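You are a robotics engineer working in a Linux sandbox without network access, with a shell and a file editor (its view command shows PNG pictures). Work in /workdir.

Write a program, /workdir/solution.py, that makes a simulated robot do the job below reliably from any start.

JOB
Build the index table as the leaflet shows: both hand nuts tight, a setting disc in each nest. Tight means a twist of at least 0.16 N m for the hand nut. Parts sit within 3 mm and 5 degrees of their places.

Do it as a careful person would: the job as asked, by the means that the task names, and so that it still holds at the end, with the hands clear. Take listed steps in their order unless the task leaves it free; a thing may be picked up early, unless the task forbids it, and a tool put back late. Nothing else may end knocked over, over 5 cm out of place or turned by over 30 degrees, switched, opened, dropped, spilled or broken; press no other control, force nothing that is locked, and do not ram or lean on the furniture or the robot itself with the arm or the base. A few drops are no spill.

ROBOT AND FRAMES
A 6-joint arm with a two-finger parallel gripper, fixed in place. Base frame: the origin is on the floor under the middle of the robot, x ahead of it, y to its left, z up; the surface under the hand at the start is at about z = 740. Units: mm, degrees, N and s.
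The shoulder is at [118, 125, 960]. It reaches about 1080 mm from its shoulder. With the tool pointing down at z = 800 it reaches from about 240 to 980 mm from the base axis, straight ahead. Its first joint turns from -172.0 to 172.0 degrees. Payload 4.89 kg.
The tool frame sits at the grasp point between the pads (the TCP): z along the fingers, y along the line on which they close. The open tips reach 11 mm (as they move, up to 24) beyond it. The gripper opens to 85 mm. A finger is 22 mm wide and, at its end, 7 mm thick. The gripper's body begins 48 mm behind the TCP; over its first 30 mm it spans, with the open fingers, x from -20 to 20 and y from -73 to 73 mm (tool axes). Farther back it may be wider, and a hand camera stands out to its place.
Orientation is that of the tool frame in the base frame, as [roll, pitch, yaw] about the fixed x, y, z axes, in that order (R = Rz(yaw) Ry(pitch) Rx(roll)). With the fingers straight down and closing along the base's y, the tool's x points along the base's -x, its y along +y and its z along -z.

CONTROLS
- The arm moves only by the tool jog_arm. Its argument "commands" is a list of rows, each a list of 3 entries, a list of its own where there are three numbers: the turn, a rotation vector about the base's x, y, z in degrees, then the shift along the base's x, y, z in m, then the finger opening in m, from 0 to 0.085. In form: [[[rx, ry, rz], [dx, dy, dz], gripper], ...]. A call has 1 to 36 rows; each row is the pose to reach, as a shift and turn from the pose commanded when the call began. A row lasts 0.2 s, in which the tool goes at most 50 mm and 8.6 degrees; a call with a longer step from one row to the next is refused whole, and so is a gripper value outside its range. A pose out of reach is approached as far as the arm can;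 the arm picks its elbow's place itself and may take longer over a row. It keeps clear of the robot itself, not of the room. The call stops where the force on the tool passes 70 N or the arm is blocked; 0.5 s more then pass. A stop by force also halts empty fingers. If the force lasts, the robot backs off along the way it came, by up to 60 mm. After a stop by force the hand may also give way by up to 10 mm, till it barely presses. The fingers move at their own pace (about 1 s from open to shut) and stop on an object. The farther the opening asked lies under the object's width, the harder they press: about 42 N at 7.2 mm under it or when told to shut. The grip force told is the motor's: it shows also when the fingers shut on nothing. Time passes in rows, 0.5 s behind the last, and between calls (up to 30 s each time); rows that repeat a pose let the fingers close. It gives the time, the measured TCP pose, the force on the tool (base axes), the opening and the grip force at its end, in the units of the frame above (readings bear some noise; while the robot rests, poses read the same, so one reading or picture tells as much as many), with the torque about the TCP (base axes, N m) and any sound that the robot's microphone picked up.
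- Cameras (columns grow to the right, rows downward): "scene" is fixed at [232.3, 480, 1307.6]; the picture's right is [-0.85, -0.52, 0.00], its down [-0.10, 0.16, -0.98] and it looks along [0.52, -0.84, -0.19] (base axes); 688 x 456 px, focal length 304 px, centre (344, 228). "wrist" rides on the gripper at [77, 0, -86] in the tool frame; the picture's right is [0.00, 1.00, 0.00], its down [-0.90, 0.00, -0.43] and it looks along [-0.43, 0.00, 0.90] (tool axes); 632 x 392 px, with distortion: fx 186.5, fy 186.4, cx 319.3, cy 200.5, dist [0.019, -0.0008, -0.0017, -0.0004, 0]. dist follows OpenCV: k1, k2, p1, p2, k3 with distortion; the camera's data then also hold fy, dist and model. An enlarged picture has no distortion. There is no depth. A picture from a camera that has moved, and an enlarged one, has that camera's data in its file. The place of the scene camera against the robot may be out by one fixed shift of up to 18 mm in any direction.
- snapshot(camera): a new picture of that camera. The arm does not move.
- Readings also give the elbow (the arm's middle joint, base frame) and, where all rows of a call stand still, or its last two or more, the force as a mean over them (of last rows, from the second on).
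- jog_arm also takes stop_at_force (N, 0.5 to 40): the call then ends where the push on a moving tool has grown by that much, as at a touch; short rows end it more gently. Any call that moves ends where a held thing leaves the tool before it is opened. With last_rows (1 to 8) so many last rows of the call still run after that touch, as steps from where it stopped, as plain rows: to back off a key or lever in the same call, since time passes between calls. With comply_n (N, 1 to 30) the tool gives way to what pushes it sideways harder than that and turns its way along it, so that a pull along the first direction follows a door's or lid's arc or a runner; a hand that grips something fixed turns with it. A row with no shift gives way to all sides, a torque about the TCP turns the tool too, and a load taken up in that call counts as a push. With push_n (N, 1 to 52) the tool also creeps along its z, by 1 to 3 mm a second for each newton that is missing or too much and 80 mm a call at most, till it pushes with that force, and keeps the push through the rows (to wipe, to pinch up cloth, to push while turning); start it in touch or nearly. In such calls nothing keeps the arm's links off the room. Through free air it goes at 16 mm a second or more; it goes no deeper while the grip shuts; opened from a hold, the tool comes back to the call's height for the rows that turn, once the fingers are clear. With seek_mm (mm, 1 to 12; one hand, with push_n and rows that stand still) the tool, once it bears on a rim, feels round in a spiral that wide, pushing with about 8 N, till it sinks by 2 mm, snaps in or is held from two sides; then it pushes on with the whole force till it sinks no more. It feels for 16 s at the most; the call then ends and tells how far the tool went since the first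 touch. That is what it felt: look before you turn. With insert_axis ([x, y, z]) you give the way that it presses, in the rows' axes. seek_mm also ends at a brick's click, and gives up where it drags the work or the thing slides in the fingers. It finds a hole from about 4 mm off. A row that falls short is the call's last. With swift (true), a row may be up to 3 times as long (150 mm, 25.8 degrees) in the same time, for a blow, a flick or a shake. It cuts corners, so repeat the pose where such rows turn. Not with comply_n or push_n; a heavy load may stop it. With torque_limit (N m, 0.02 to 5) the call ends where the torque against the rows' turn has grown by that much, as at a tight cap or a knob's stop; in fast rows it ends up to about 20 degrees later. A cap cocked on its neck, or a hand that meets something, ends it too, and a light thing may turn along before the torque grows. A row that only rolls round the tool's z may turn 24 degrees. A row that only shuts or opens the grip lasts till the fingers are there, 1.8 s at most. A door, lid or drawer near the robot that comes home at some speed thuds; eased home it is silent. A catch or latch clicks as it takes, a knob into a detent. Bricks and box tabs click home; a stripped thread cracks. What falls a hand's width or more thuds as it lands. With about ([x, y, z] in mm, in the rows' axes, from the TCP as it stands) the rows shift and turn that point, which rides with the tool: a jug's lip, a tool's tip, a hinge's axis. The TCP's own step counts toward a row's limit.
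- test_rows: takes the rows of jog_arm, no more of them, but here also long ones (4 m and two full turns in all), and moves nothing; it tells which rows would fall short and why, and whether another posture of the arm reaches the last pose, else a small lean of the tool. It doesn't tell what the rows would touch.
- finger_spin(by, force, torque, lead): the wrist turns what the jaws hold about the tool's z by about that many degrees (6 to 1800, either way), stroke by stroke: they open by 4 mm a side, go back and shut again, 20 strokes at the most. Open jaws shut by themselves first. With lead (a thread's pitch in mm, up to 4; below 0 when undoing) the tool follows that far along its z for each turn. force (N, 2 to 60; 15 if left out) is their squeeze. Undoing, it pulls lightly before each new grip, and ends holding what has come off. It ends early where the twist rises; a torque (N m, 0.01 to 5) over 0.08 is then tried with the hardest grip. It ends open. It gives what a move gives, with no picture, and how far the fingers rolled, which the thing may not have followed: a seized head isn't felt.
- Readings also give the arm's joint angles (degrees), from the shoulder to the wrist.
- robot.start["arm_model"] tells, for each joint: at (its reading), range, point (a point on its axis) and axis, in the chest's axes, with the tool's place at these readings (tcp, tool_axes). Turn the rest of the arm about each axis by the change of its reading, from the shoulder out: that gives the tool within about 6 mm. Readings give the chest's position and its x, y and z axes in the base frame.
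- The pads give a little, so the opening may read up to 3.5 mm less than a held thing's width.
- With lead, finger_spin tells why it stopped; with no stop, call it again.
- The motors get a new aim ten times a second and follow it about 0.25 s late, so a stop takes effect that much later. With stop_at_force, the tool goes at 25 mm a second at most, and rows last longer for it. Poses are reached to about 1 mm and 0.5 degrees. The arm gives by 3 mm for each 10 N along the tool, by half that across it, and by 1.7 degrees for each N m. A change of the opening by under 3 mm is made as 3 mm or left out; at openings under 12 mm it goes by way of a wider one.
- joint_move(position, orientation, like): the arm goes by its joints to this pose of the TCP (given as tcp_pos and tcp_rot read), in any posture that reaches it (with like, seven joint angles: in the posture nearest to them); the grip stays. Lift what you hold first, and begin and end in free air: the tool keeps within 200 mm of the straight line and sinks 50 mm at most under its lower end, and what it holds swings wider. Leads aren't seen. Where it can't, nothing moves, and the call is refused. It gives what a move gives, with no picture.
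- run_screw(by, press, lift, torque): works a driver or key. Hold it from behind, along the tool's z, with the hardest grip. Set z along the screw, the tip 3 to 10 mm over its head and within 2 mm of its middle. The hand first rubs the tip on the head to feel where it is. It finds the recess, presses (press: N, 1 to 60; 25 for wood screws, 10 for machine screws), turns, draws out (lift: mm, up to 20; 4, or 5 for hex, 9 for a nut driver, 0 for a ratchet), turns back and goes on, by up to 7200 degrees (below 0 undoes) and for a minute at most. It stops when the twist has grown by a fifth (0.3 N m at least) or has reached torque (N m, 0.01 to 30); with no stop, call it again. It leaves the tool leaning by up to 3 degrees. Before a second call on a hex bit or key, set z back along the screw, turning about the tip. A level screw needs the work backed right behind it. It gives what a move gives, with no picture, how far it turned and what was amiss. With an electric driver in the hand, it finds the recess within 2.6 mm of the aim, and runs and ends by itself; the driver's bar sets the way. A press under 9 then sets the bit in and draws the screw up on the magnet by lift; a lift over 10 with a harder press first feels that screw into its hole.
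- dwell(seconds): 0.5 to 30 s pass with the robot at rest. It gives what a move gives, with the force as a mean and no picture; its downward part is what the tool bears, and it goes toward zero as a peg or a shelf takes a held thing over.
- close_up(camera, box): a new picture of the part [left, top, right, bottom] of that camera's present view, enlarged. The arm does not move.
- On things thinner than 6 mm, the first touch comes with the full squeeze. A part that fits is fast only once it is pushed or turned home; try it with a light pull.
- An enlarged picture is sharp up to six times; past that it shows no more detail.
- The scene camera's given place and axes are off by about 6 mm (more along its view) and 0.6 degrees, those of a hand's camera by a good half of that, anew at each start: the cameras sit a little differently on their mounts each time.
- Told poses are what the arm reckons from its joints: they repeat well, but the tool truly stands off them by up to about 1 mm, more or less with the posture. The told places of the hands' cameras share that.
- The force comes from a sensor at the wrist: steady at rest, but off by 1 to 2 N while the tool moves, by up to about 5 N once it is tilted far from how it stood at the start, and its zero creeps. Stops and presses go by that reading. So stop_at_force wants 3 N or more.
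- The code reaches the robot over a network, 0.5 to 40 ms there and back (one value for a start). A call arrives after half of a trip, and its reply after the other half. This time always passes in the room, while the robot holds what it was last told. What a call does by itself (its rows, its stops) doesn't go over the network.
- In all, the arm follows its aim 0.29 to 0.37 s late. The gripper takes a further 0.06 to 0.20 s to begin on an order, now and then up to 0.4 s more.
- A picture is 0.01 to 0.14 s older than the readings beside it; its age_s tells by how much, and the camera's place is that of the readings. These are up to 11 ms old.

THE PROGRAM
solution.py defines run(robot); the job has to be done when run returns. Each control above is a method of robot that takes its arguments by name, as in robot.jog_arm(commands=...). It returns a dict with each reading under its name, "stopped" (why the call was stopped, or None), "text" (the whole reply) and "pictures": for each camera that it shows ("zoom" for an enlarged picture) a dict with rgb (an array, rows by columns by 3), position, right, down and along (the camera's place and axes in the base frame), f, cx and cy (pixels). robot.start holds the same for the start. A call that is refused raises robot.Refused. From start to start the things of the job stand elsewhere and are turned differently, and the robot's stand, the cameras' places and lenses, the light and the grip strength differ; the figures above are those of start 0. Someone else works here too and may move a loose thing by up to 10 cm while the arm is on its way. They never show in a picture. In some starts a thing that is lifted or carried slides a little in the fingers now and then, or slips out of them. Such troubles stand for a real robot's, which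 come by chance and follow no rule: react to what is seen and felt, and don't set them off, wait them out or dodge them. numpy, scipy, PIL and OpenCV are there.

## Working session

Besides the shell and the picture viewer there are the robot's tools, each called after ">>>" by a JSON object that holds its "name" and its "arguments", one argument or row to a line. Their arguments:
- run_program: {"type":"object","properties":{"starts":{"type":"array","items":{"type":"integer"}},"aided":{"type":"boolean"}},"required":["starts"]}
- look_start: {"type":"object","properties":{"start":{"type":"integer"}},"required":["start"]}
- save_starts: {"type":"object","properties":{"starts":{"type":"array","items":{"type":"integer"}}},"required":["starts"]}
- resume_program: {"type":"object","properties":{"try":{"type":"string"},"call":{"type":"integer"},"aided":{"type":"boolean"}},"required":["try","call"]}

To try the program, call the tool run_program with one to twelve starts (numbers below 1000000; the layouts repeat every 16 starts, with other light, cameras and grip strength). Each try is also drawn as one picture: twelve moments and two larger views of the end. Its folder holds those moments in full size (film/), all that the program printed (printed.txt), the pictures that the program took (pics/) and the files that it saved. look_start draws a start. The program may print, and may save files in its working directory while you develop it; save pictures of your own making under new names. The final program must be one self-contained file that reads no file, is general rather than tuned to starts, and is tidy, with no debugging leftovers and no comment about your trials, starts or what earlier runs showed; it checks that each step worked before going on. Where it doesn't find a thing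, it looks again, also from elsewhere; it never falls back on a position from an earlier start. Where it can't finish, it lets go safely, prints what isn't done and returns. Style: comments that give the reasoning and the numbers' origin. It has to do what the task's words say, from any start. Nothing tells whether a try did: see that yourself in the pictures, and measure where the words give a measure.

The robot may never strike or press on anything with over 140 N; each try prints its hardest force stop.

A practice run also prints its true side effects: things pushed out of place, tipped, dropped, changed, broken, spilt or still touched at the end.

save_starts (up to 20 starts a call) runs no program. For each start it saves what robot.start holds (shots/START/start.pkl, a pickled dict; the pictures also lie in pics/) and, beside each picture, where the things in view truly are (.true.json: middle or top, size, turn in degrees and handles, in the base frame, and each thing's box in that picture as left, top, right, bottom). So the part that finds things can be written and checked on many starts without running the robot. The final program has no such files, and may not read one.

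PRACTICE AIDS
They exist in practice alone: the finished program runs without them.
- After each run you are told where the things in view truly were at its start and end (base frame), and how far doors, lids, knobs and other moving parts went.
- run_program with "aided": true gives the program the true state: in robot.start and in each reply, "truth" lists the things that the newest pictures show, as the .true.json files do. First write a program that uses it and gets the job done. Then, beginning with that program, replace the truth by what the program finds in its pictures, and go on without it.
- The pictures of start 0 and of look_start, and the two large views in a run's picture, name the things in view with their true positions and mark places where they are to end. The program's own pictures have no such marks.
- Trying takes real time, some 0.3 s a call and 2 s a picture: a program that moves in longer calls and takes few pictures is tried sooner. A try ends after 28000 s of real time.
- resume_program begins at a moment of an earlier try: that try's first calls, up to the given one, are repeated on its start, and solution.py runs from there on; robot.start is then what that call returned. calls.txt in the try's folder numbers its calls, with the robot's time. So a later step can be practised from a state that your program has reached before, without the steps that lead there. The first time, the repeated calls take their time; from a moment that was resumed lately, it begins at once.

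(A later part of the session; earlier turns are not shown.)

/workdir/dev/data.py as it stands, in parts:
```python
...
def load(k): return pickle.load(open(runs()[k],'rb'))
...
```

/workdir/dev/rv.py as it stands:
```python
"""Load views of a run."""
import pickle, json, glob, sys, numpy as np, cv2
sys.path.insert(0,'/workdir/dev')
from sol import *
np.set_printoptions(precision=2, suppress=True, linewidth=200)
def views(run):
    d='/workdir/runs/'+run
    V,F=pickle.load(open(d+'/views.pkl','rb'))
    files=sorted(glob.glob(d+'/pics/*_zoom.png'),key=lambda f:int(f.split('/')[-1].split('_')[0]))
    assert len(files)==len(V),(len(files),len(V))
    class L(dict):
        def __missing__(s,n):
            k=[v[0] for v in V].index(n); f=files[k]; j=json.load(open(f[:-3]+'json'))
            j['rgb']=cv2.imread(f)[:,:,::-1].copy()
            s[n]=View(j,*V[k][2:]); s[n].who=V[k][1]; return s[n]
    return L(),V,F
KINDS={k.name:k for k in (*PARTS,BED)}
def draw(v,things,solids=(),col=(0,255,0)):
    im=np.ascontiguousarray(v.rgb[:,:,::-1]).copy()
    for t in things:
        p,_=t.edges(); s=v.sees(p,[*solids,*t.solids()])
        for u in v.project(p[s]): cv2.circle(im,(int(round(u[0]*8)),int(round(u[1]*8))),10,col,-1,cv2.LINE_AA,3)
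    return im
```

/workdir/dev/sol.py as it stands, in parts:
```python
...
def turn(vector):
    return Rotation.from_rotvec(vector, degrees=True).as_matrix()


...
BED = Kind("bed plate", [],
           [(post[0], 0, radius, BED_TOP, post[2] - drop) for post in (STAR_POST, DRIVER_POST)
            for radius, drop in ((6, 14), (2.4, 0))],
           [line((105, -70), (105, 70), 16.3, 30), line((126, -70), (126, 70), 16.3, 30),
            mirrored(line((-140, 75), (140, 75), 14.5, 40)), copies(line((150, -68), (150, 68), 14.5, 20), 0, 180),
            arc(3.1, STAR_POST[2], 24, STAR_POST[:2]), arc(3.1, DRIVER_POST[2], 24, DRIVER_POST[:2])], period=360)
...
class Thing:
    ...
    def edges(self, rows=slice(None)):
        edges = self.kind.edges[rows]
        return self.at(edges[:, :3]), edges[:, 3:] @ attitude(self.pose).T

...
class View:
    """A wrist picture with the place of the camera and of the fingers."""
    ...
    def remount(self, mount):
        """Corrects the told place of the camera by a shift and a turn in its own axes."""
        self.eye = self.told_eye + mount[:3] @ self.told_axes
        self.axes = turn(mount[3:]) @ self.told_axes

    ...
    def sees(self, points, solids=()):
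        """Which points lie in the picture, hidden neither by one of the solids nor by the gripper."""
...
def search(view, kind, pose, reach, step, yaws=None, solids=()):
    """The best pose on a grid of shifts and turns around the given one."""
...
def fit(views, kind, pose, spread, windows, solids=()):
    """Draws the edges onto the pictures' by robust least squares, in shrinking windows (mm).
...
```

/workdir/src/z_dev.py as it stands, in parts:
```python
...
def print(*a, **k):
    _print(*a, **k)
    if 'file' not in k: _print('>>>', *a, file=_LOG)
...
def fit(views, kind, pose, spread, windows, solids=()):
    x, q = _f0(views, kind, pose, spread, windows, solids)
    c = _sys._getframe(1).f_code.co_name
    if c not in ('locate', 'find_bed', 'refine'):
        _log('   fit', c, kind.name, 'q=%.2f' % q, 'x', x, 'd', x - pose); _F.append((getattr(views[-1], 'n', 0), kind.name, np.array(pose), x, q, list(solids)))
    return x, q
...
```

```bash
cd /workdir; tail -8 runs/019_start31/dev.txt | cut -c1-200; echo; grep -n "fit calibrate" runs/019_start*/dev.txt | sed 's/ d \[.*//' | cut -c1-200; sed -n '/stock/,/>>>/p' runs/019_start23/dev.txt | head -48 | cut -c1-190
```

```text
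#16 picture overview<begin
#17 t=28.9 travel<overview n=11 p=[  74.8  718.  1189.9] y=-2.0 l=0.0 e=[-0.3  0.2 -0.1] r=[-0.1  0.2  0.1] F=[0.5, -0.2, -0.2] T=[0.05, 0.05, 0.01] w=85.0  
#18 picture overview<begin
#19 t=31.9 travel<overview n=11 p=[-199.1  693.3 1189.6] y=20.0 l=0.0 e=[ 0.2 -0.4 -0.4] r=[-0.1 -0.3  0.1] F=[-0.3, -0.3, 0.4] T=[0.05, -0.05, -0.03] w=85.0  
#20 picture overview<begin
#21 t=36.7 travel<calibrate n=36 p=[-16.4 348.8 910. ] y=-83.3 l=0.0 e=[-371.8  699.5    0. ] r=[ 0.5 -0.  69.3] F=[0.5, -0.1, -0.1] T=[0.01, 0.08, 0.0] w=85.0  
#22 t=36.7 travel<calibrate n=7 p=[-16.4 348.8 910. ] y=-97.0 l=0.0 e=[-445.7  838.8    0. ] r=[ 0.5 -0.1 83. ] F=[0.5, -0.1, -0.1] T=[0.01, 0.08, 0.0] w=85.0  
>>> Not done: a move was refused: row 1 steps farther than a row can; nothing moved

runs/019_start17/dev.txt:21:   fit calibrate bed plate q=0.94 x [ 547.64 -517.12  740.1   137.1     0.      0.     -0.06    0.35    2.47   -0.17   -0.24   -0.26]
runs/019_start23/dev.txt:21:   fit calibrate bed plate q=0.81 x [ 435.33 -553.77  740.4   200.92    0.      0.      1.12    0.96   -2.15    0.06   -0.08    0.27]
runs/019_start24/dev.txt:23:   fit calibrate bed plate q=0.93 x [ 508.05 -504.06  740.59  232.92    0.      0.     -3.76    3.52   -2.55    0.25   -0.15   -0.3 ]
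runs/019_start25/dev.txt:21:   fit calibrate bed plate q=0.93 x [ 486.95 -453.17  741.14  233.27    0.      0.     -1.35   -2.62    1.65   -0.04   -0.19    0.12]
runs/019_start26/dev.txt:23:   fit calibrate bed plate q=0.85 x [ 607.61 -488.67  740.53   37.19    0.      0.     -0.56    2.54   -2.53    0.2    -0.29   -0.22]
runs/019_start27/dev.txt:23:   fit calibrate bed plate q=0.92 x [ 542.83 -377.71  741.17   44.91    0.      0.      0.03    1.28    1.83    0.02    0.11   -0.12]
runs/019_start28/dev.txt:23:   fit calibrate bed plate q=0.90 x [ 423.34 -515.26  740.52  222.05    0.      0.     -0.87   -2.59   -2.77    0.43    0.24    0.13]
runs/019_start29/dev.txt:21:   fit calibrate bed plate q=0.87 x [ 519.55 -533.46  740.32  224.29    0.      0.      0.23    0.98   -3.48    0.16   -0.32    0.15]
runs/019_start30/dev.txt:23:   fit calibrate bed plate q=0.87 x [ 451.43 -436.99  740.13  227.12    0.      0.      2.67    1.47   -4.23    0.58   -0.12   -0.13]
   stock missing [] [('toothed pulley', 293.0, -456.0), ('short bush', 320.0, -406.0), ('hand nut', 173.0, -521.0), ('driver wheel', 144.0, -645.0), ('star wheel', 247.0, -770.0), ('tall bus
#21 t=43.3 travel<pick n=21 p=[ 406.3 -367.9  811.9] y=112.5 l=0.0 e=[ 0.  -0.1  0.5] r=[ 0.1  0.1 -0.2] F=[-0.5, -0.4, -0.5] T=[0.06, -0.07, -0.01] w=85.3  
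#22 t=44.7 travel<pick n=4 p=[ 405.9 -359.3  811.1] y=120.0 l=0.0 e=[-0.  -0.1 -0.3] r=[ 0.4 -0.2 -0.2] F=[0.8, -1.0, 0.2] T=[0.15, 0.1, 0.0] w=85.3  
#23 picture pick<put_on
   locate pick tall bush q=0.82 x [ 407.23 -352.87  740.4     0.      0.      0.  ] d [1.3  6.33 0.   0.  ]
#24 t=46.2 pick<put_on n=4 p=[ 406.9 -352.7  792.1] y=120.0 l=0.0 e=[-0.3  0.2 -0.1] r=[ 0.  -0.  -0.2] F=[0.4, -0.5, 0.6] T=[0.08, 0.05, 0.0] w=44.1  
#25 t=47.9 pick<put_on n=5 p=[ 407.2 -353.1  771.1] y=120.0 l=0.0 e=[-0.  -0.2 -0.1] r=[ 0.  -0.  -0.2] F=[0.3, -0.5, 0.1] T=[0.07, 0.04, 0.0] w=44.1  
#26 picture pick<put_on
   locate pick tall bush q=0.91 x [ 407.86 -352.56  740.4     0.      0.      0.  ] d [0.63 0.31 0.   0.  ]
#27 t=49.2 set_opening<pick n=1 p=[ 407.3 -353.2  771. ] y=119.9 l=-0.0 e=[ 0.1 -0.2 -0.1] r=[ 0.  -0.   0.3] F=[0.4, -0.7, 0.1] T=[0.11, 0.05, 0.01] w=24.8  
#28 t=52.9 travel<carry n=15 p=[ 487.1 -534.4  882. ] y=111.1 l=0.0 e=[ 0.3 -0.   0. ] r=[ 0.1 -0.3  0.3] F=[0.0, -0.3, -0.5] T=[0.04, 0.01, -0.01] w=24.8  
#29 picture check_work<put_on
   fit check_work assembly q=0.71 x [ 435.03 -555.02  740.4   200.64    0.      0.  ] d [-0.3  -1.25  0.   -0.29  0.    0.  ]
#30 picture check_grip<put_on
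   locate check_grip tall bush q=0.86 x [ 488.18 -534.03  851.4    -8.8     0.11   -0.28] d [1.03 0.06 0.   0.  ]
   refine check_grip tall bush q=0.83 x [ 487.89 -533.61  852.15   -8.8    -0.54    0.05] d [-0.29  0.42  0.75  0.   -0.65  0.33]
#31 t=54.1 thread_on<put_on n=2 p=[ 485.  -535.4  871.2] y=111.1 l=0.0 e=[-0.6  0.6  0.2] r=[-0.1  0.2  0.3] F=[-0.1, -0.3, 0.1] T=[0.05, -0.01, 0.0] w=24.8  
#32 t=55.3 lower<thread_on n=18 p=[ 485.9 -535.4  866. ] y=111.1 l=0.0 e=[ 0.3  0.6 74.1] r=[-0.1  0.2  0.2] F=[0.3, -1.0, -0.5] T=[0.15, 0.04, -0.01] w=24.8 in row 4: the force on the tool 
#33 t=56.2 thread_on<put_on n=1 p=[ 486.  -535.7  869.3] y=111.3 l=-0.0 e=[ 0.1 -0.3  0.3] r=[ 0.1 -0.3  0. ] F=[0.6, -0.7, -0.4] T=[0.1, 0.08, -0.01] w=24.8  
#34 t=57.2 thread_on<put_on n=2 p=[ 484.7 -535.   869.1] y=111.1 l=0.0 e=[-0.4 -0.3  0.1] r=[ 0.1 -0.3 -0.3] F=[0.3, -0.6, 0.1] T=[0.09, 0.05, 0.0] w=24.8  
#35 t=58.4 lower<thread_on n=18 p=[ 485.3 -534.8  866. ] y=111.1 l=0.0 e=[ 0.2 -0.1 74.1] r=[-0.  -0.2 -0.2] F=[2.0, 0.0, 0.7] T=[0.08, -0.08, -0.03] w=24.8 in row 3: the force on the tool c
#36 t=59.2 thread_on<put_on n=1 p=[ 484.8 -534.9  868.3] y=110.9 l=-0.1 e=[-0.5 -0.1 -0.7] r=[-0.1  0.3 -0. ] F=[0.4, -0.7, -0.9] T=[0.11, 0.06, -0.01] w=24.8  
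#37 t=60.3 thread_on<put_on n=2 p=[ 485.5 -536.9  869.3] y=111.1 l=0.0 e=[-0.5  0.3  0.3] r=[-0.2  0.2 -0.2] F=[0.5, -0.8, -0.2] T=[0.12, 0.07, -0.01] w=24.8  
#38 t=61.4 lower<thread_on n=18 p=[ 485.9 -537.9  867.5] y=111.1 l=0.0 e=[-0.1 -0.7 75.6] r=[-0.2  0.2 -0.2] F=[-0.3, -0.7, 0.4] T=[0.07, -0.04, -0.01] w=24.8 in row 3: the force on the tool
#39 t=62.2 thread_on<put_on n=1 p=[ 485.7 -537.1  870.3] y=110.9 l=-0.1 e=[-0.2  0.8 -0.2] r=[ 0.1 -0.2  0.5] F=[0.1, -0.6, 0.1] T=[0.08, 0.02, 0.0] w=24.8  
#40 t=63.2 thread_on<put_on n=2 p=[ 484.4 -536.4  870.4] y=111.1 l=0.0 e=[ 0.   0.  -0.1] r=[-0.  -0.2  0.3] F=[-0.4, -0.5, -1.0] T=[0.08, -0.06, -0.01] w=24.8  
#41 t=64.5 lower<thread_on n=18 p=[ 485.1 -536.4  866.1] y=111.1 l=0.0 e=[ 0.7  0.  74.2] r=[-0.  -0.2  0.3] F=[0.2, -0.7, 0.2] T=[0.11, -0.02, 0.0] w=24.8 in row 4: the force on the tool ch
#42 t=65.3 thread_on<put_on n=1 p=[ 483.9 -536.6  869.6] y=111.4 l=-0.1 e=[-1.2 -0.2  0.5] r=[ 0.1 -0.2 -0. ] F=[-0.2, 0.0, -0.6] T=[0.01, -0.02, 0.0] w=24.8  
#43 t=66.4 thread_on<put_on n=2 p=[ 486.5 -534.5  869.1] y=111.1 l=0.0 e=[-0.3  1.  -0. ] r=[ 0.2  0.3 -0.1] F=[-0.2, -0.6, 0.8] T=[0.08, -0.03, -0.01] w=24.8  
#44 t=68.2 lower<thread_on n=18 p=[ 487.2 -534.9  852.8] y=111.1 l=0.0 e=[ 0.4  0.6 60.9] r=[ 0.2  0.2 -0.1] F=[1.9, 0.0, 0.8] T=[0.1, 0.03, -0.01] w=24.8 in row 7: the force on the tool cha
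#45 t=69.0 thread_on<put_on n=1 p=[ 486.3 -535.1  855.6] y=111.0 l=0.3 e=[-0.9 -0.2 -0.2] r=[-0.1  0.2  0. ] F=[0.6, -1.2, -0.1] T=[0.18, 0.09, 0.0] w=24.8  
#46 t=70.1 thread_on<put_on n=2 p=[ 485.3 -534.   855.4] y=111.1 l=0.0 e=[ 0.6 -0.4 -0.4] r=[-0.3 -0.1 -0.1] F=[3.3, -0.7, -0.4] T=[0.14, -0.02, -0.01] w=24.8  
#47 t=71.1 lower<thread_on n=15 p=[ 485.6 -534.5  854.5] y=111.1 l=0.0 e=[ 0.9 -0.9 62.6] r=[-0.3 -0.  -0.1] F=[1.6, -0.3, -0.3] T=[-0.01, 0.11, -0.01] w=24.8 in row 3: the force on the tool
#48 t=72.0 thread_on<put_on n=1 p=[ 485.4 -533.8  857. ] y=111.0 l=-0.3 e=[-0.2  0.7 -0.5] r=[ 0.4 -0.   0. ] F=[4.0, -0.6, -1.1] T=[0.02, -0.01, -0.01] w=24.8  
#49 t=73.1 thread_on<put_on n=2 p=[ 485.1 -534.1  857.3] y=111.1 l=0.0 e=[ 2.   1.5 -0.2] r=[ 0.2 -0.6 -0. ] F=[9.2, 1.4, -1.4] T=[-0.01, -0.06, -0.02] w=24.8  
#50 t=74.3 lower<thread_on n=15 p=[ 485.  -533.8  854.9] y=111.1 l=0.0 e=[ 1.9  1.8 63. ] r=[ 0.3 -0.7 -0. ] F=[1.1, 0.0, -0.1] T=[0.06, -0.02, 0.0] w=24.8 in row 3: the force on the tool ch
#51 t=75.1 thread_on<put_on n=1 p=[ 485.2 -534.   858.1] y=111.1 l=-0.0 e=[ 0.2 -0.2  0.2] r=[ 0.1 -0.2  0. ] F=[1.0, -1.3, 0.0] T=[0.16, 0.07, 0.0] w=24.8  
#52 t=76.2 thread_on<put_on n=2 p=[ 485.7 -535.6  858.2] y=111.1 l=0.0 e=[1.7 2.3 0.3] r=[ 0.4 -0.1  0.1] F=[5.1, 6.8, 0.6] T=[0.3, -0.1, 0.01] w=24.8  
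#53 t=77.4 lower<thread_on n=15 p=[ 486.1 -535.5  853.5] y=111.1 l=0.0 e=[ 2.1  2.4 61.6] r=[ 0.4 -0.2  0.1] F=[0.1, -0.1, 0.0] T=[0.09, -0.03, 0.0] w=24.8 in row 4: the force on the tool ch
#54 t=78.2 thread_on<put_on n=1 p=[ 486.1 -535.7  856.6] y=111.2 l=0.3 e=[ 0.  -0.2  0.1] r=[ 0.1 -0.3  0. ] F=[0.1, -0.7, -0.2] T=[0.12, 0.01, 0.0] w=24.8  
#55 t=79.3 thread_on<put_on n=2 p=[ 487.4 -536.4  856.6] y=111.1 l=0.0 e=[0.9 1.9 0.1] r=[0.5 0.2 0.2] F=[1.7, 5.3, 0.1] T=[0.11, 0.08, 0.01] w=24.8  
#56 t=80.4 lower<thread_on n=15 p=[ 487.5 -536.3  853.1] y=111.1 l=0.0 e=[ 1.   2.  61.2] r=[0.3 0.2 0.2] F=[1.2, 2.9, -0.6] T=[0.11, 0.03, 0.01] w=24.8 in row 3: the force on the tool chang
#57 t=81.3 thread_on<put_on n=1 p=[ 487.2 -536.5  855.2] y=111.3 l=0.4 e=[-0.3 -0.2 -0.9] r=[-0.2 -0.2 -0. ] F=[2.6, 5.3, -1.2] T=[0.2, 0.01, 0.0] w=24.8  
#58 t=82.3 thread_on<put_on n=2 p=[ 487.4 -536.4  856. ] y=111.1 l=0.0 e=[-0.6 -0.1 -0.1] r=[ 0.2 -0.2 -0.2] F=[-0.2, 5.1, -1.4] T=[0.16, -0.01, 0.01] w=24.8  
#59 t=83.5 lower<thread_on n=15 p=[ 487.4 -536.3  853.2] y=111.1 l=0.0 e=[-0.6  0.  61.3] r=[ 0.3 -0.2 -0.1] F=[1.4, 3.0, -0.2] T=[0.15, 0.06, 0.0] w=24.8 in row 3: the force on the tool cha
#60 t=84.3 thread_on<put_on n=1 p=[ 487.5 -536.4  855.2] y=111.0 l=0.2 e=[ 0.1 -0.1 -1. ] r=[-0.2  0.   0. ] F=[0.8, 5.4, -1.0] T=[0.13, 0.1, 0.0] w=24.8  
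#61 t=85.4 thread_on<put_on n=2 p=[ 487.2 -536.5  857.1] y=111.1 l=0.0 e=[ 0.1 -2.5  0.9] r=[-0.4  0.1 -0.1] F=[0.6, -0.1, -0.4] T=[0.02, 0.08, -0.01] w=24.8  
#62 t=86.6 lower<thread_on n=15 p=[ 487.3 -536.   852.5] y=111.1 l=0.0 e=[ 0.2 -2.  60.6] r=[-0.4  0.1 -0.1] F=[0.2, -0.5, -0.2] T=[0.08, 0.02, 0.01] w=24.8 in row 4: the force on the tool c
```

```bash
cd /workdir/dev; cat > t2.py <<'E'
from rv import *
run=sys.argv[1]
L,V,F=views(run)
cal=[f for f in F if f[1]=='bed plate'][0]
print(cal[2],cal[3],cal[4])
ns=[v[0] for v in V if v[1]=='calibrate<begin']
ims=[]
for n in ns:
    v=L[n]; v.remount(cal[3][6:]); t=Thing(BED,cal[3][:6])
    x,q=fit([v],BED,t.pose,[3,3,3,1,0,0],(3,2,1.2,.8,.8))
    print(n,v.tcp,v.focal,v.centre,'%.2f'%q,x-t.pose)
    ims.append(draw(v,[t])[:389,:632])
cv2.imwrite('/workdir/pics/a.png',np.vstack([np.hstack(ims[:3]),np.hstack(ims[3:6])]))
E
python3 t2.py 019_start23; cat ../runs/019_start23/pics/000_wrist.json; echo; cat ../start0/pics/000_wrist.json
```

```text
[ 436.67 -557.87  740.    200.65    0.      0.      0.      0.      0.      0.      0.      0.  ] [ 433.59 -555.83  740.4   200.61    0.      0.      1.12    0.96   -2.15    0.06   -0.08    0.27] 0.8067994
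10 [ 440.7 -528.1  909.5] [311.1 311.1] [314.8 273. ] 0.85 [ 1.68  2.14 -0.28  0.27  0.    0.  ]
12 [ 444.3 -555.   939.9] [383.6 383.6] [315.7 176.9] 0.87 [2.02 2.25 0.76 0.36 0.   0.  ]
14 [ 460.8 -576.5  959.9] [370.8 370.8] [314.6 301.9] 0.67 [ 1.5   1.24 -0.35  0.5   0.    0.  ]
16 [ 432.2 -587.6  909.8] [311.5 311.5] [315.1 273. ] 0.80 [1.66 2.3  0.18 0.14 0.   0.  ]
18 [ 429.3 -560.7  940.5] [384.1 384.1] [314.3 178.3] 0.94 [2.47 2.47 1.13 0.39 0.   0.  ]
20 [ 413.  -539.5  960.4] [371.5 371.5] [315.  301.3] 0.96 [ 1.66  1.93 -0.15  0.24  0.    0.  ]
{"position": [292.7, -516.3, 1160.2], "right": [-0.0001, 1.0, -0.0059], "down": [0.9042, 0.0026, 0.4271], "along": [0.4272, -0.0053, -0.9042], "f": 186.5, "cx": 319.3, "cy": 200.5, "fy": 186.4, "dist": [0.019, -0.0008, -0.0017, -0.0004, 0], "model": "radial", "age_s": 0.046}
{"position": [531.9, -104.3, 1168.3], "right": [-0.0008, 1.0, 0.0006], "down": [0.9023, 0.0005, 0.4311], "along": [0.4311, 0.0009, -0.9023], "f": 186.5, "cx": 319.3, "cy": 200.5, "fy": 186.4, "dist": [0.019, -0.0008, -0.0017, -0.0004, 0], "model": "radial", "age_s": 0.024}
```

View /workdir/pics/a.png

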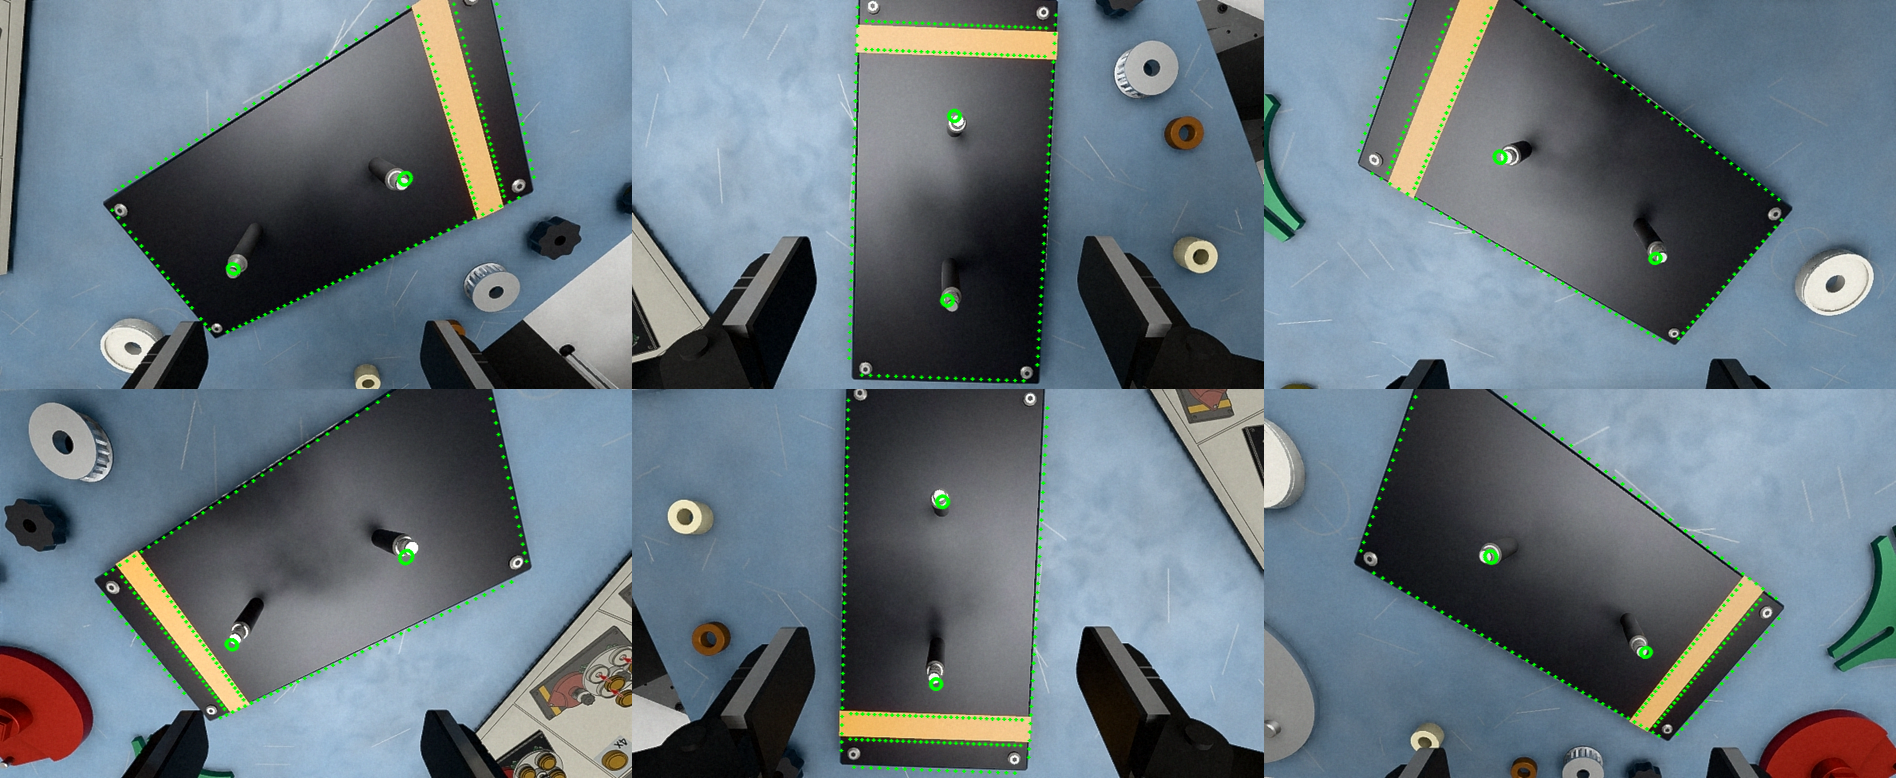

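```bash
cd /workdir; python3 - <<'E'
import json,glob,re,numpy as np
np.set_printoptions(precision=2,suppress=True,linewidth=200)
for d in sorted(glob.glob('runs/01[789]_start*'),key=lambda d:int(d.split('start')[1])%16):
    s=int(d.split('start')[1])
    t=json.load(open(glob.glob(f'shots/{s%16}/pics/*wrist.true.json')[0]))
    t2=json.load(open(glob.glob(f'shots/{s%16}/pics/*scene.true.json')[0]))
    g=lambda t:[x for x in (t if isinstance(t,list) else t['things']) if x['name']=='bed plate']
    b=(g(t) or g(t2))
    txt=open(d+'/dev.txt').read()
    m=re.search(r'fit calibrate bed plate q=(\S+) x \[(.*?)\]',txt)
    if not m or not b: continue
    x=np.array(m[2].split(),float); mid=np.array(b[0]['middle'])
    cw=[np.array(a.split(),float)[:2]-mid[:2] for a in re.findall(r'fit check_work assembly q=\S+ x \[(.*?)\]',txt)[:2]]
    print(d[5:],m[1],'err',x[:2]-mid[:2],'z',x[2],'mount',x[6:],'cw',*cw)
E
ls runs/019_start23/pics | head -20; cat runs/019_start23/pics/0*_zoom.json | head -c 1500
```

```text
000_scene.json
000_scene.png
000_wrist.json
000_wrist.png
002_zoom.json
002_zoom.png
005_zoom.json
005_zoom.png
007_zoom.json
007_zoom.png
010_zoom.json
010_zoom.png
012_zoom.json
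012_zoom.png
015_zoom.json
015_zoom.png
017_zoom.json
017_zoom.png
020_zoom.json
020_zoom.png
{"position": [429.8, -591.2, 1276.8], "right": [-0.7198, 0.6942, 0.0001], "down": [0.6272, 0.6504, 0.4284], "along": [0.2974, 0.3085, -0.9035], "f": 315.5, "cx": 314.4, "cy": 330.8, "age_s": 0.045}{"position": [176.4, -709.0, 1276.6], "right": [-0.4052, 0.9143, -0.0016], "down": [0.8246, 0.3663, 0.4312], "along": [0.3948, 0.1734, -0.9022], "f": 315.5, "cx": 314.4, "cy": 330.8, "age_s": 0.036}{"position": [-101.8, -724.1, 1276.5], "right": [-0.0373, 0.9993, -0.0033], "down": [0.9012, 0.0351, 0.4318], "along": [0.4317, 0.0131, -0.9019], "f": 315.5, "cx": 314.4, "cy": 330.8, "age_s": 0.041}{"position": [619.6, -387.0, 1277.1], "right": [-0.9269, 0.3753, -0.0025], "down": [0.3381, 0.838, 0.4284], "along": [0.1629, 0.3963, -0.9035], "f": 315.5, "cx": 314.4, "cy": 330.8, "age_s": 0.04}{"position": [430.4, -604.4, 995.9], "right": [-0.9916, 0.1292, -0.0009], "down": [0.1162, 0.8946, 0.4316], "along": [0.0565, 0.4279, -0.902], "f": 311.1, "cx": 314.8, "cy": 273.0, "age_s": 0.04}{"position": [408.7, -570.0, 1049.4], "right": [-0.3829, 0.9238, 0.0019], "down": [0.9224, 0.3821, 0.0563], "along": [0.0512, 0.0233, -0.9984], "f": 383.6, "cx": 315.7, "cy": 176.9, "age_s": 0.052}{"position": [399.7, -529.9, 1046.5], "right": [0.607, 0.7947, -0.0018], "down": [0.7175, -0.5471, 0.4313], "along": [0.3418, -0.263, -0.9023], "f": 370.8, "cx": 314.6, "cy": 301.9, "age_s": 0.032}{"position": [441.5, -511.3, 996.3], "right": [0.9918, -0.1273, 0.0035], "down": [-0.1164, -0.8943, 0.432], "along": [-0.Traceback (most recent call last):
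  File "<stdin>", line 12, in <module>
KeyError: 'middle'
```

```bash
cd /workdir; head -c 500 shots/7/pics/000_scene.true.json; echo; python3 - <<'E'
import json,glob,re,numpy as np
np.set_printoptions(precision=2,suppress=True,linewidth=200)
for d in sorted(glob.glob('runs/01[789]_start*'),key=lambda d:int(d.split('start')[1])%16):
    s=int(d.split('start')[1])
    t=json.load(open(glob.glob(f'shots/{s%16}/pics/*wrist.true.json')[0]))
    t2=json.load(open(glob.glob(f'shots/{s%16}/pics/*scene.true.json')[0]))
    g=lambda t:[x for x in (t if isinstance(t,list) else t['things']) if x['name']=='bed plate']
    b=(g(t) or g(t2))
    txt=open(d+'/dev.txt').read()
    m=re.search(r'fit calibrate bed plate q=(\S+) x \[(.*?)\]',txt)
    if not m or not b: continue
    x=np.array(m[2].split(),float); mid=np.array([v for k,v in b[0].items() if 'middle' in k][0])
    cw=[np.array(a.split(),float)[:2]-mid[:2] for a in re.findall(r'fit check_work assembly q=\S+ x \[(.*?)\]',txt)[:2]]
    print(d[5:],m[1],'err',x[:2]-mid[:2],'z',x[2],'mount',x[6:],'cw',*cw)
E
```

```text
{"time_s": 0.0, "things": [{"name": "bed plate", "centre": [437.0, -552.0, 788.0], "size": [300.0, 150.0, 97.0], "yaw": -159.0, "tilt": 0, "foot_top_z": [740.0, 837.0], "box": [259, 131, 351, 258]}, {"name": "short bush", "centre": [322.0, -400.0, 745.0], "size": [26.0, 25.0, 10.0], "yaw": 156.0, "tilt": 0, "foot_top_z": [740.0, 750.0], "box": [234, 229, 245, 240]}, {"name": "tall bush", "centre": [408.0, -353.0, 748.0], "size": [26.0, 25.0, 16.0], "yaw": 51.0, "tilt": 0, "foot_top_z": [740.0, 7Traceback (most recent call last):
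  File "<stdin>", line 12, in <module>
IndexError: list index out of range
```

```bash
cd /workdir; cat > dev/cal.py <<'E'
import json,glob,re,sys,numpy as np
np.set_printoptions(precision=2,suppress=True,linewidth=200)
for d in sorted(glob.glob('/workdir/runs/'+sys.argv[1]),key=lambda d:int(d.split('start')[1])%16):
    s=int(d.split('start')[1])
    b=[x for f in glob.glob(f'/workdir/shots/{s%16}/pics/*.true.json') for x in json.load(open(f))['things'] if x['name']=='bed plate']
    txt=open(d+'/dev.txt').read()
    m=re.search(r'fit calibrate bed plate q=(\S+) x \[(.*?)\]',txt)
    if not m or not b: continue
    x=np.array(m[2].split(),float); mid=np.array(b[0]['centre'])
    cw=[np.array(a.split(),float)[:2]-mid[:2] for a in re.findall(r'fit check_work assembly q=\S+ x \[(.*?)\]',txt)[:2]]
    print(d[14:],m[1],'err',x[:2]-mid[:2],'z',x[2],'mount',x[6:],'cw',*cw)
E
python3 dev/cal.py '01[789]_start*'
```

```text
017_start0 0.94 err [0.45 0.36] z 740.55 mount [ 1.9   1.35 -6.75  0.23  0.04 -0.24] cw [0.35 0.49] [0.46 0.77]
018_start0 0.93 err [0.44 0.35] z 740.46 mount [ 1.76  1.32 -6.59  0.23  0.01 -0.19] cw [0.11 0.21] [0.37 0.7 ]
019_start17 0.94 err [-0.36 -0.12] z 740.1 mount [-0.06  0.35  2.47 -0.17 -0.24 -0.26] cw [-0.48 -0.26] [0.07 0.08]
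017_start1 0.91 err [0.05 0.28] z 740.24 mount [-3.19 -0.78  6.11 -0.09  0.04  0.02] cw [-0.15  0.54] [0.38 0.18]
018_start1 0.92 err [0.1  0.29] z 740.32 mount [-3.2  -0.78  6.11 -0.09  0.04  0.06] cw [-0.03  0.38] [0.42 0.21]
018_start4 0.91 err [-0.16  0.69] z 740.88 mount [-2.12 -1.99 -2.17 -0.12 -0.17 -0.16] cw [-0.44  0.74] [-0.54  0.58]
017_start4 0.91 err [-0.1  0.7] z 740.89 mount [-2.04 -1.83 -2.31 -0.15 -0.16 -0.11] cw [-0.71  0.16] [-0.01  0.86]
017_start7 0.94 err [-0.14  0.31] z 740.7 mount [-5.43  3.12 -0.46  0.13 -0.29 -0.01] cw [-0.38  0.41] [-0.11  0.62]
019_start23 0.81 err [-1.67 -1.77] z 740.4 mount [ 1.12  0.96 -2.15  0.06 -0.08  0.27] cw [-1.97 -3.02] [-2.14 -3.07]
017_start8 0.91 err [ 0.38 -0.26] z 740.53 mount [-0.46  3.47  2.26 -0.19  0.21  0.36] cw [-0.28 -0.13] [ 0.72 -0.57]
019_start24 0.93 err [ 0.05 -1.06] z 740.59 mount [-3.76  3.52 -2.55  0.25 -0.15 -0.3 ] cw [-0.55 -1.53] [ 0.13 -0.92]
017_start9 0.88 err [ 0.18 -0.42] z 739.86 mount [-1.27 -0.49 -4.96  0.68 -0.4   0.2 ] cw [-0.35 -0.53] [-0.07  0.11]
019_start25 0.93 err [ 0.95 -0.17] z 741.14 mount [-1.35 -2.62  1.65 -0.04 -0.19  0.12] cw [ 0.78 -0.58] [ 0.7  -0.71]
017_start10 0.91 err [0.41 0.25] z 740.14 mount [-0.65  0.99 -5.5   0.24  0.02 -0.09] cw [0.58 0.52] [0.29 0.16]
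019_start26 0.85 err [ 0.61 -1.67] z 740.53 mount [-0.56  2.54 -2.53  0.2  -0.29 -0.22] cw [ 0.62 -1.28] [ 0.46 -1.73]
019_start27 0.92 err [-0.17  0.29] z 741.17 mount [ 0.03  1.28  1.83  0.02  0.11 -0.12] cw [-0.37  0.77] [0.09 0.51]
017_start11 0.90 err [-0.3   0.55] z 740.05 mount [-1.85  0.54 -0.88  0.3  -0.49 -0.14] cw [0.03 1.14] [-0.17  0.55]
019_start28 0.90 err [ 0.34 -1.26] z 740.52 mount [-0.87 -2.59 -2.77  0.43  0.24  0.13] cw [-0.48 -1.34] [-0.67 -1.36]
017_start12 0.90 err [-0.37 -0.75] z 740.71 mount [-1.46 -0.24  5.82  0.21 -0.28 -0.06] cw [-0.38 -0.52] [-0.58 -0.22]
019_start29 0.87 err [ 0.55 -0.46] z 740.32 mount [ 0.23  0.98 -3.48  0.16 -0.32  0.15] cw [ 0.18 -0.75] [ 0.58 -0.31]
017_start13 0.92 err [ 0.38 -0.08] z 740.52 mount [-2.17 -1.11  1.92  0.   -0.18  0.24] cw [ 0.21 -0.27] [0.61 0.1 ]
019_start30 0.87 err [0.43 0.01] z 740.13 mount [ 2.67  1.47 -4.23  0.58 -0.12 -0.13] cw [-0.31  0.15] [-0.31 -0.32]
017_start14 0.85 err [0.61 0.02] z 739.58 mount [ 1.29 -0.6   0.06  0.02  0.1   0.32] cw [-0.04 -0.14] [0.63 0.23]
017_start15 0.92 err [-0.26 -0.36] z 741.01 mount [-3.2  -1.21  4.54 -0.    0.17  0.38] cw [-0.35 -0.13] [-0.09 -0.31]
```

```bash
cd /workdir/dev; sed -i 's/np.array(pose), x, q, list(solids)/np.array(pose), x.copy(), q, list(solids)/g' ../src/z_dev.py; cat > t2.py <<'E'
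from rv import *
run='019_start23'
L,V,F=views(run)
x0=np.array([435.33,-553.77,740.4,200.92,0,0,1.12,0.96,-2.15,0.06,-0.08,0.27])
ns=[v[0] for v in V if v[1]=='calibrate<begin']
vs=[L[n] for n in ns]
x=x0.copy()
for it in range(3):
    x,q=fit(vs,BED,x,[20,20,10,5,0,0,6,6,8,1,1,1],(2,1.2,.8,.8)); print(x,q)
x2,q=fit(vs,BED,x,[20,20,10,5,3,3,6,6,8,1,1,1],(2,1.2,.8,.8,.8)); print('tilt free',x2,q)
for v in vs: v.remount(x0[6:])
for v in vs+[L[29]]:
    a,q=fit([v],BED,x0[:6],[3,3,3,1,2,2],(3,2,1.2,.8,.8)); print('%.2f'%q,a-x0[:6])
f=[f for f in F if f[0]==29][0]
v=L[29]
ims=[draw(v,[Thing(BED,x0[:6])],f[5]),draw(vs[2],[Thing(BED,x0[:6])])[:389]]
cv2.imwrite('/workdir/pics/a.png',cv2.resize(np.hstack([i[:389] for i in ims]),None,fx=1.5,fy=1.5,interpolation=cv2.INTER_CUBIC))
E
python3 t2.py
```

```text
[ 435.32 -553.77  740.37  200.92    0.      0.      1.05    0.96   -2.1     0.05   -0.09    0.27] 0.80530673
[ 435.33 -553.77  740.41  200.92    0.      0.      1.14    0.96   -2.16    0.06   -0.08    0.27] 0.7990351
[ 435.32 -553.78  740.41  200.92    0.      0.      1.16    0.94   -2.17    0.06   -0.07    0.27] 0.80070907
tilt free [ 435.47 -553.71  740.83  201.01   -0.52    0.14   -0.45    1.73   -2.36   -0.04   -0.37    0.3 ] 0.91986996
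0.96 [-0.25  0.    0.05 -0.06 -0.45 -0.18]
0.93 [ 0.23  0.27  1.11  0.   -0.67  0.01]
0.87 [ 0.02 -0.37  0.18 -0.1  -0.79  0.29]
0.96 [ 0.43  0.45  0.19 -0.1  -0.51  0.44]
0.96 [ 0.47  0.2   0.43 -0.01 -0.24  0.28]
0.98 [ 0.   -0.15 -0.08 -0.06 -0.22  0.04]
0.82 [ 0.8   0.94  1.07 -0.13 -0.52  0.46]
```

View /workdir/pics/a.png

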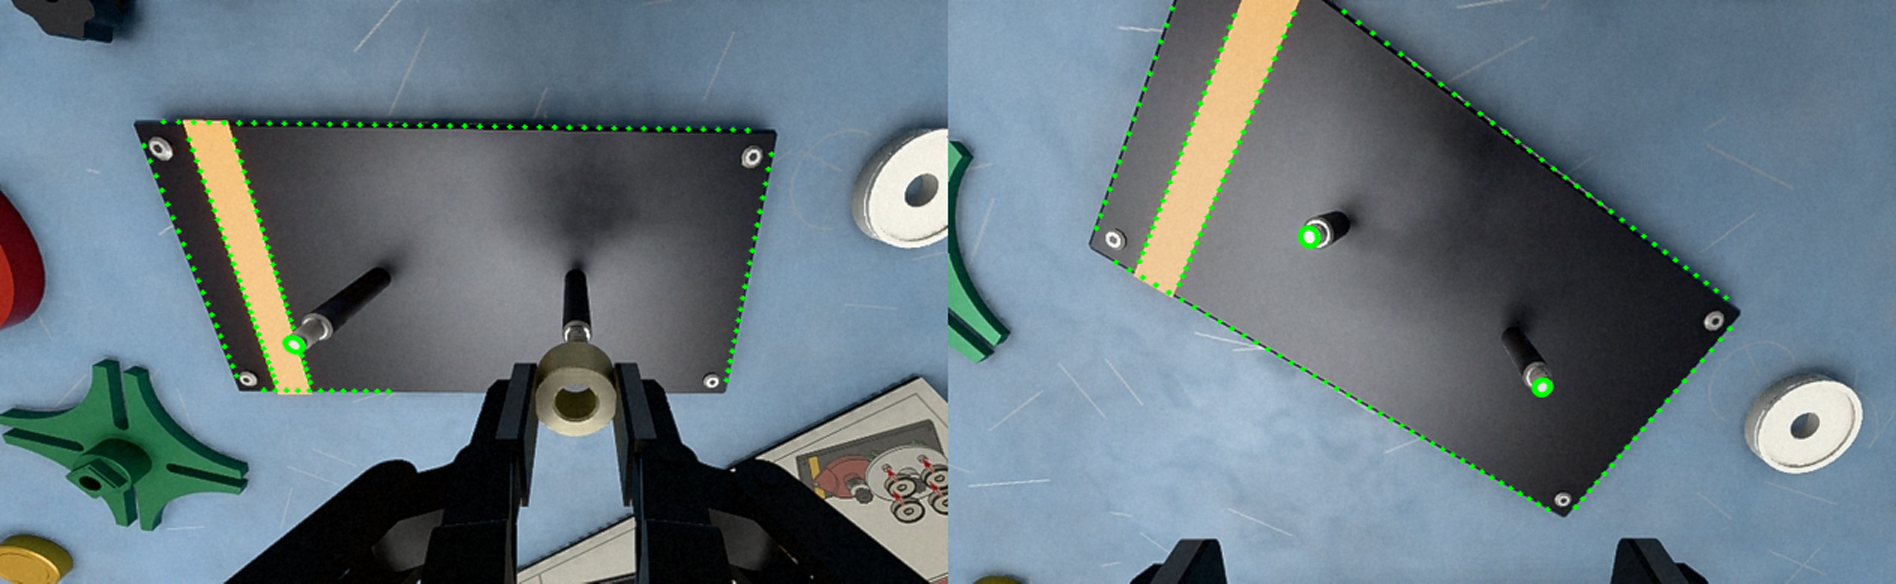

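```bash
cd /workdir/dev; cat > t4.py <<'E'
from rv import *
import sol,re
def remount(self,m):
    E=turn([m[6],m[7],0]) if len(m)>6 else np.eye(3)
    eye=self.told_eye+m[:3]@self.told_axes
    self.eye=self.tcp+E@(eye-self.tcp); self.axes=turn(m[3:6])@self.told_axes@E.T
View.remount=remount
for d in sorted(glob.glob('/workdir/runs/01[79]_start*'),key=lambda d:int(d.split('start')[1])%16):
    s=int(d.split('start')[1])
    b=[x for f in glob.glob(f'/workdir/shots/{s%16}/pics/*.true.json') for x in json.load(open(f))['things'] if x['name']=='bed plate'][0]
    txt=open(d+'/dev.txt').read()
    m=re.search(r'fit calibrate bed plate q=(\S+) x \[(.*?)\]',txt)
    if not m: continue
    x0=np.array(m[2].split(),float)
    L,V,F=views(d[14:])
    vs=[L[v[0]] for v in V if v[1]=='calibrate<begin']
    x,q=fit(vs,BED,np.r_[x0,0,0],[20,20,10,5,0,0,6,6,8,1,1,1,.5,.5],(3,2,1.2,.8,.8,.8))
    # overview with the bed in it
    ov=[]
    for v in V:
        if v[1]=='overview<begin':
            w=L[v[0]]; w.remount(x[6:])
            if w.sees(Thing(BED,x[:6]).edges()[0]).mean()>.8:
                a,qq=fit([w],BED,x[:6],[5,5,0,1,0,0],(5,3,2,2)); w.remount(x0[6:]); a0,_=fit([w],BED,x0[:6],[5,5,0,1,0,0],(5,3,2,2)); ov.append((a0-x0[:6])[:2]); ov.append((a-x[:6])[:2])
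    print(d[14:],m[1],'%.2f'%q,'err0',x0[:2]-b['centre'][:2],'err',x[:2]-b['centre'][:2],'z %.1f'%x[2],'E',x[12:],'dmount',x[6:9]-x0[6:9],'ov',*ov[:2])
E
python3 t4.py
```

```text
017_start0 0.94 0.93 err0 [0.45 0.36] err [0.29 0.54] z 740.6 E [0.07 0.05] dmount [-0.14 -0.12  0.11] ov [ 0.74 -0.02] [0.54 0.56]
019_start17 0.94 0.94 err0 [-0.36 -0.12] err [-0.39  0.28] z 740.3 E [0.13 0.01] dmount [ 0.05  0.17 -0.05] ov [ 0.24 -0.24] [-0.02  0.2 ]
017_start1 0.91 0.91 err0 [0.05 0.28] err [-0.34  0.74] z 740.6 E [0.14 0.14] dmount [-0.04  0.09  0.05] ov [ 0.05 -1.11] [-0.75 -0.52]
017_start4 0.91 0.91 err0 [-0.1  0.7] err [-0.15  0.62] z 740.9 E [-0.03  0.02] dmount [-0.    0.1  -0.09] ov [ 0.4 -0.5] [ 0.21 -0.66]
017_start7 0.94 0.94 err0 [-0.14  0.31] err [-0.11  0.36] z 740.7 E [ 0.02 -0.01] dmount [ 0.01 -0.01  0.01] ov [0.09 0.09] [0.12 0.18]
019_start23 0.81 0.91 err0 [-1.67 -1.77] err [-0.95 -0.1 ] z 741.2 E [ 0.48 -0.18] dmount [-1.43  0.62 -0.47] ov [ 0.96 -3.21] [ 0.64 -0.43]
017_start8 0.91 0.91 err0 [ 0.38 -0.26] err [0.05 0.1 ] z 740.7 E [0.11 0.12] dmount [-0.37  0.03 -0.12] ov [0.78 0.11] [0.04 0.71]
019_start24 0.93 0.94 err0 [ 0.05 -1.06] err [-0.24 -0.61] z 740.7 E [0.15 0.1 ] dmount [-0.35 -0.07 -0.01] ov [ 0.42 -0.34] [-0.2   0.47]
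017_start9 0.88 0.91 err0 [ 0.18 -0.42] err [0.05 0.24] z 740.0 E [0.19 0.06] dmount [-0.27  0.22  0.  ] ov [0.51 1.03] [-0.09  1.8 ]
019_start25 0.93 0.92 err0 [ 0.95 -0.17] err [0.63 0.15] z 741.3 E [0.1  0.11] dmount [-0.28  0.04 -0.05] ov [-0.03  0.29] [-0.66  0.78]
017_start10 0.91 0.91 err0 [0.41 0.25] err [0.72 0.65] z 740.1 E [ 0.1  -0.07] dmount [ 0.15 -0.02  0.03] ov [ 1.06 -0.46] [1.23 0.  ]
019_start26 0.85 0.90 err0 [ 0.61 -1.67] err [ 0.48 -0.65] z 740.7 E [0.24 0.04] dmount [-0.32 -0.69 -0.43] ov [ 0.81 -1.18] [0.37 0.28]
019_start27 0.92 0.93 err0 [-0.17  0.29] err [0.08 0.39] z 741.2 E [ 0.02 -0.07] dmount [ 0.24 -0.03 -0.06] ov [-0.37 -0.64] [-0.05 -0.56]
017_start11 0.90 0.90 err0 [-0.3   0.55] err [-0.24  0.95] z 740.1 E [ 0.11 -0.01] dmount [ 0.11 -0.18 -0.02] ov [ 0.08 -0.14] [0.34 0.4 ]
019_start28 0.90 0.93 err0 [ 0.34 -1.26] err [ 0.14 -0.39] z 740.7 E [0.26 0.09] dmount [-0.38  0.28 -0.07] ov [ 1.08 -0.58] [0.23 0.43]
017_start12 0.90 0.91 err0 [-0.37 -0.75] err [-0.51 -0.35] z 740.8 E [0.12 0.05] dmount [-0.05 -0.01 -0.03] ov [ 0.39 -0.17] [0.08 0.37]
019_start29 0.87 0.88 err0 [ 0.55 -0.46] err [ 0.83 -0.16] z 740.0 E [ 0.09 -0.08] dmount [-0.12 -0.33  0.29] ov [0.33 0.02] [0.66 0.61]
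017_start13 0.92 0.91 err0 [ 0.38 -0.08] err [0.66 0.28] z 740.5 E [ 0.11 -0.07] dmount [-0.17  0.05  0.12] ov [ 0.1  -0.11] [0.27 0.44]
019_start30 0.87 0.91 err0 [0.43 0.01] err [0.11 0.82] z 740.4 E [0.24 0.13] dmount [-0.41  0.08 -0.07] ov [0.59 0.23] [-0.28  1.43]
017_start14 0.85 0.86 err0 [0.61 0.02] err [0.63 0.81] z 739.8 E [0.2  0.04] dmount [-0.44 -0.28  0.01] ov [-0.25  0.42] [-0.55  1.63]
017_start15 0.92 0.65 err0 [-0.26 -0.36] err [-0.09 -0.67] z 741.8 E [-0.02 -0.06] dmount [ 0.36  0.97 -3.92] ov [-0.01 -0.54] [-1.31  0.36]
```

```bash
cd /workdir; cat > dev/lg.sh <<'E'
#!/bin/bash
# lg.sh run from to : compact log between call numbers
awk -v a=$2 -v b=$3 '/^#/{n=substr($1,2)+0} n>=a&&n<=b' /workdir/runs/$1/dev.txt | grep -v " picture \|travel<overview" | sed -E 's/ r=\[[^]]*\]//; s/ +/ /g; s/in row ([0-9]+): the ([a-z]+).*/STOP\1 \2/; s/ l=-?0\.[0-9]//; s/ t=[0-9.]+//' | cut -c1-${4:-150}
E
chmod +x dev/lg.sh; for s in 25 28 30; do echo == $s; grep -n -B1 ">>>" runs/019_start$s/dev.txt | grep -o "#[0-9]*\|>>>.*" | paste - - ; done; dev/lg.sh 019_start30 30 70 | grep -v "thread_on<put_on"
```

```text
== 25
>>> tall bush: the tall bush isn't between the fingers	#78
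>>> tall bush: the tall bush didn't go on	#296
>>> dial plate: the dial plate didn't go on	#533
>>> All steps are done.	
== 28
#65	>>> tall bush: the tall bush didn't go on
#490	>>> All steps are done.
== 30
#65	>>> tall bush: the tall bush didn't go on
#107	>>> tall bush: the tall bush stuck on the way down
>>> tall bush: the tall bush doesn't sit right	#161
>>> tall bush: the fingers met something beside the tall bush	#224
>>> tall bush: the tall bush didn't go on	#288
>>> driver wheel: the part left the fingers	#655
>>> setting disc 3: the part left the fingers	#702
>>> All steps are done.	
#30 travel<carry n=16 p=[ 489. -396.3 881.7] y=129.7 e=[ 0.4 0. -0.3] F=[0.0, -0.4, 0.1] T=[0.07, 0.0, 0.01] w=24.8 
 fit check_work assembly q=0.94 x [ 450.69 -436.85 740.13 227.04 0. 0. ] d [-0.74 0.13 0. -0.08 0. 0. ]
 locate check_grip tall bush q=0.86 x [ 489.04 -396.05 850.83 -27.9 -0.27 0.17] d [-0.17 0.76 0. 0. ]
 refine check_grip tall bush q=0.85 x [ 488.68 -395.55 851.69 -27.9 -0.46 -0.11] d [-0.36 0.5 0.85 0. -0.19 -0.28]
#34 lower<thread_on n=18 p=[ 488. -397.1 852.9] y=129.7 e=[-0. -0.1 61.3] F=[0.1, 0.3, -0.2] T=[0.0, -0.02, -0.03] w=24.8 STOP7 force
#37 lower<thread_on n=15 p=[ 488.3 -396.3 840.4] y=129.7 e=[ 1.1 -0.3 48.8] F=[0.5, -0.9, -1.0] T=[0.08, 0.0, 0.03] w=24.8 STOP6 force
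#40 lower<thread_on n=12 p=[ 488.4 -396.8 831.9] y=129.7 e=[-0.5 1.2 40.3] F=[2.8, 2.1, -1.4] T=[-0.01, -0.01, 0.0] w=24.8 STOP5 force
#43 lower<thread_on n=10 p=[ 488.1 -396.9 832.3] y=129.7 e=[ 1.1 0.9 40.7] F=[3.0, 2.4, -0.4] T=[0.07, -0.04, -0.01] w=24.8 STOP3 force
#46 lower<thread_on n=10 p=[ 488.3 -397. 830.3] y=129.7 e=[-0.7 -0.8 38.7] F=[2.6, 2.0, -0.9] T=[0.04, -0.14, -0.01] w=24.8 STOP4 force
#49 lower<thread_on n=10 p=[ 487.9 -396.8 829.2] y=129.7 e=[ 1.5 -1.7 37.6] F=[4.4, 0.7, -0.8] T=[-0.01, -0.14, -0.02] w=24.8 STOP4 force
#52 lower<thread_on n=9 p=[ 486.4 -396.5 828.5] y=129.7 e=[ 0.8 0.9 36.9] F=[0.0, 0.3, -0.4] T=[0.09, -0.07, -0.01] w=24.8 STOP3 force
#55 lower<thread_on n=9 p=[ 486.9 -397.2 827.6] y=129.7 e=[-0.3 2.1 36. ] F=[0.5, 2.9, -1.4] T=[0.13, -0.11, -0.01] w=24.8 STOP3 force
#58 lower<thread_on n=9 p=[ 488.9 -398.5 826.1] y=129.7 e=[-0.7 0.4 34.5] F=[-0.9, 0.5, -0.2] T=[0.01, -0.11, -0.01] w=24.8 STOP4 force
#61 lower<thread_on n=9 p=[ 488.9 -398. 822.5] y=129.7 e=[-1.6 -1.4 30.9] F=[-3.0, -1.7, -0.5] T=[0.0, 0.02, -0.01] w=24.8 STOP4 force
#64 lower<thread_on n=8 p=[ 489.2 -396.7 825.5] y=129.7 e=[ 0.3 -2. 33.9] F=[-0.8, -0.5, -0.3] T=[0.0, -0.03, -0.01] w=24.8 STOP3 force
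>>> tall bush: the tall bush didn't go on
#66 withdraw<let_go n=10 p=[ 489. -396.5 872.6] y=129.7 e=[-0.1 0.2 -0.5] F=[0.0, 0.2, -1.1] T=[-0.02, 0.0, -0.01] w=24.8 
#67 travel<carry n=11 p=[ 582.6 -485.3 799.2] y=129.7 e=[0.2 0.1 0.2] F=[-0.3, -0.2, 0.3] T=[0.03, -0.06, 0.01] w=24.8 
#68 set_down<let_go n=7 p=[ 582.8 -485.1 770.9] y=129.7 e=[0.4 0.3 2.9] F=[0.5, -0.4, 0.7] T=[0.04, 0.05, 0.01] w=24.8 STOP7 force
#69 set_opening<release n=1 p=[ 582.8 -485.1 770.9] y=129.7 e=[0. 0. 0.] F=[0.4, 0.0, -0.1] T=[0.0, 0.05, 0.01] w=38.1 
#70 rise<let_go n=3 p=[ 582.8 -484.8 890.1] y=129.7 e=[ 0. 0.3 -0. ] F=[-0.2, -0.1, -0.5] T=[0.01, -0.02, -0.01] w=38.1 
```

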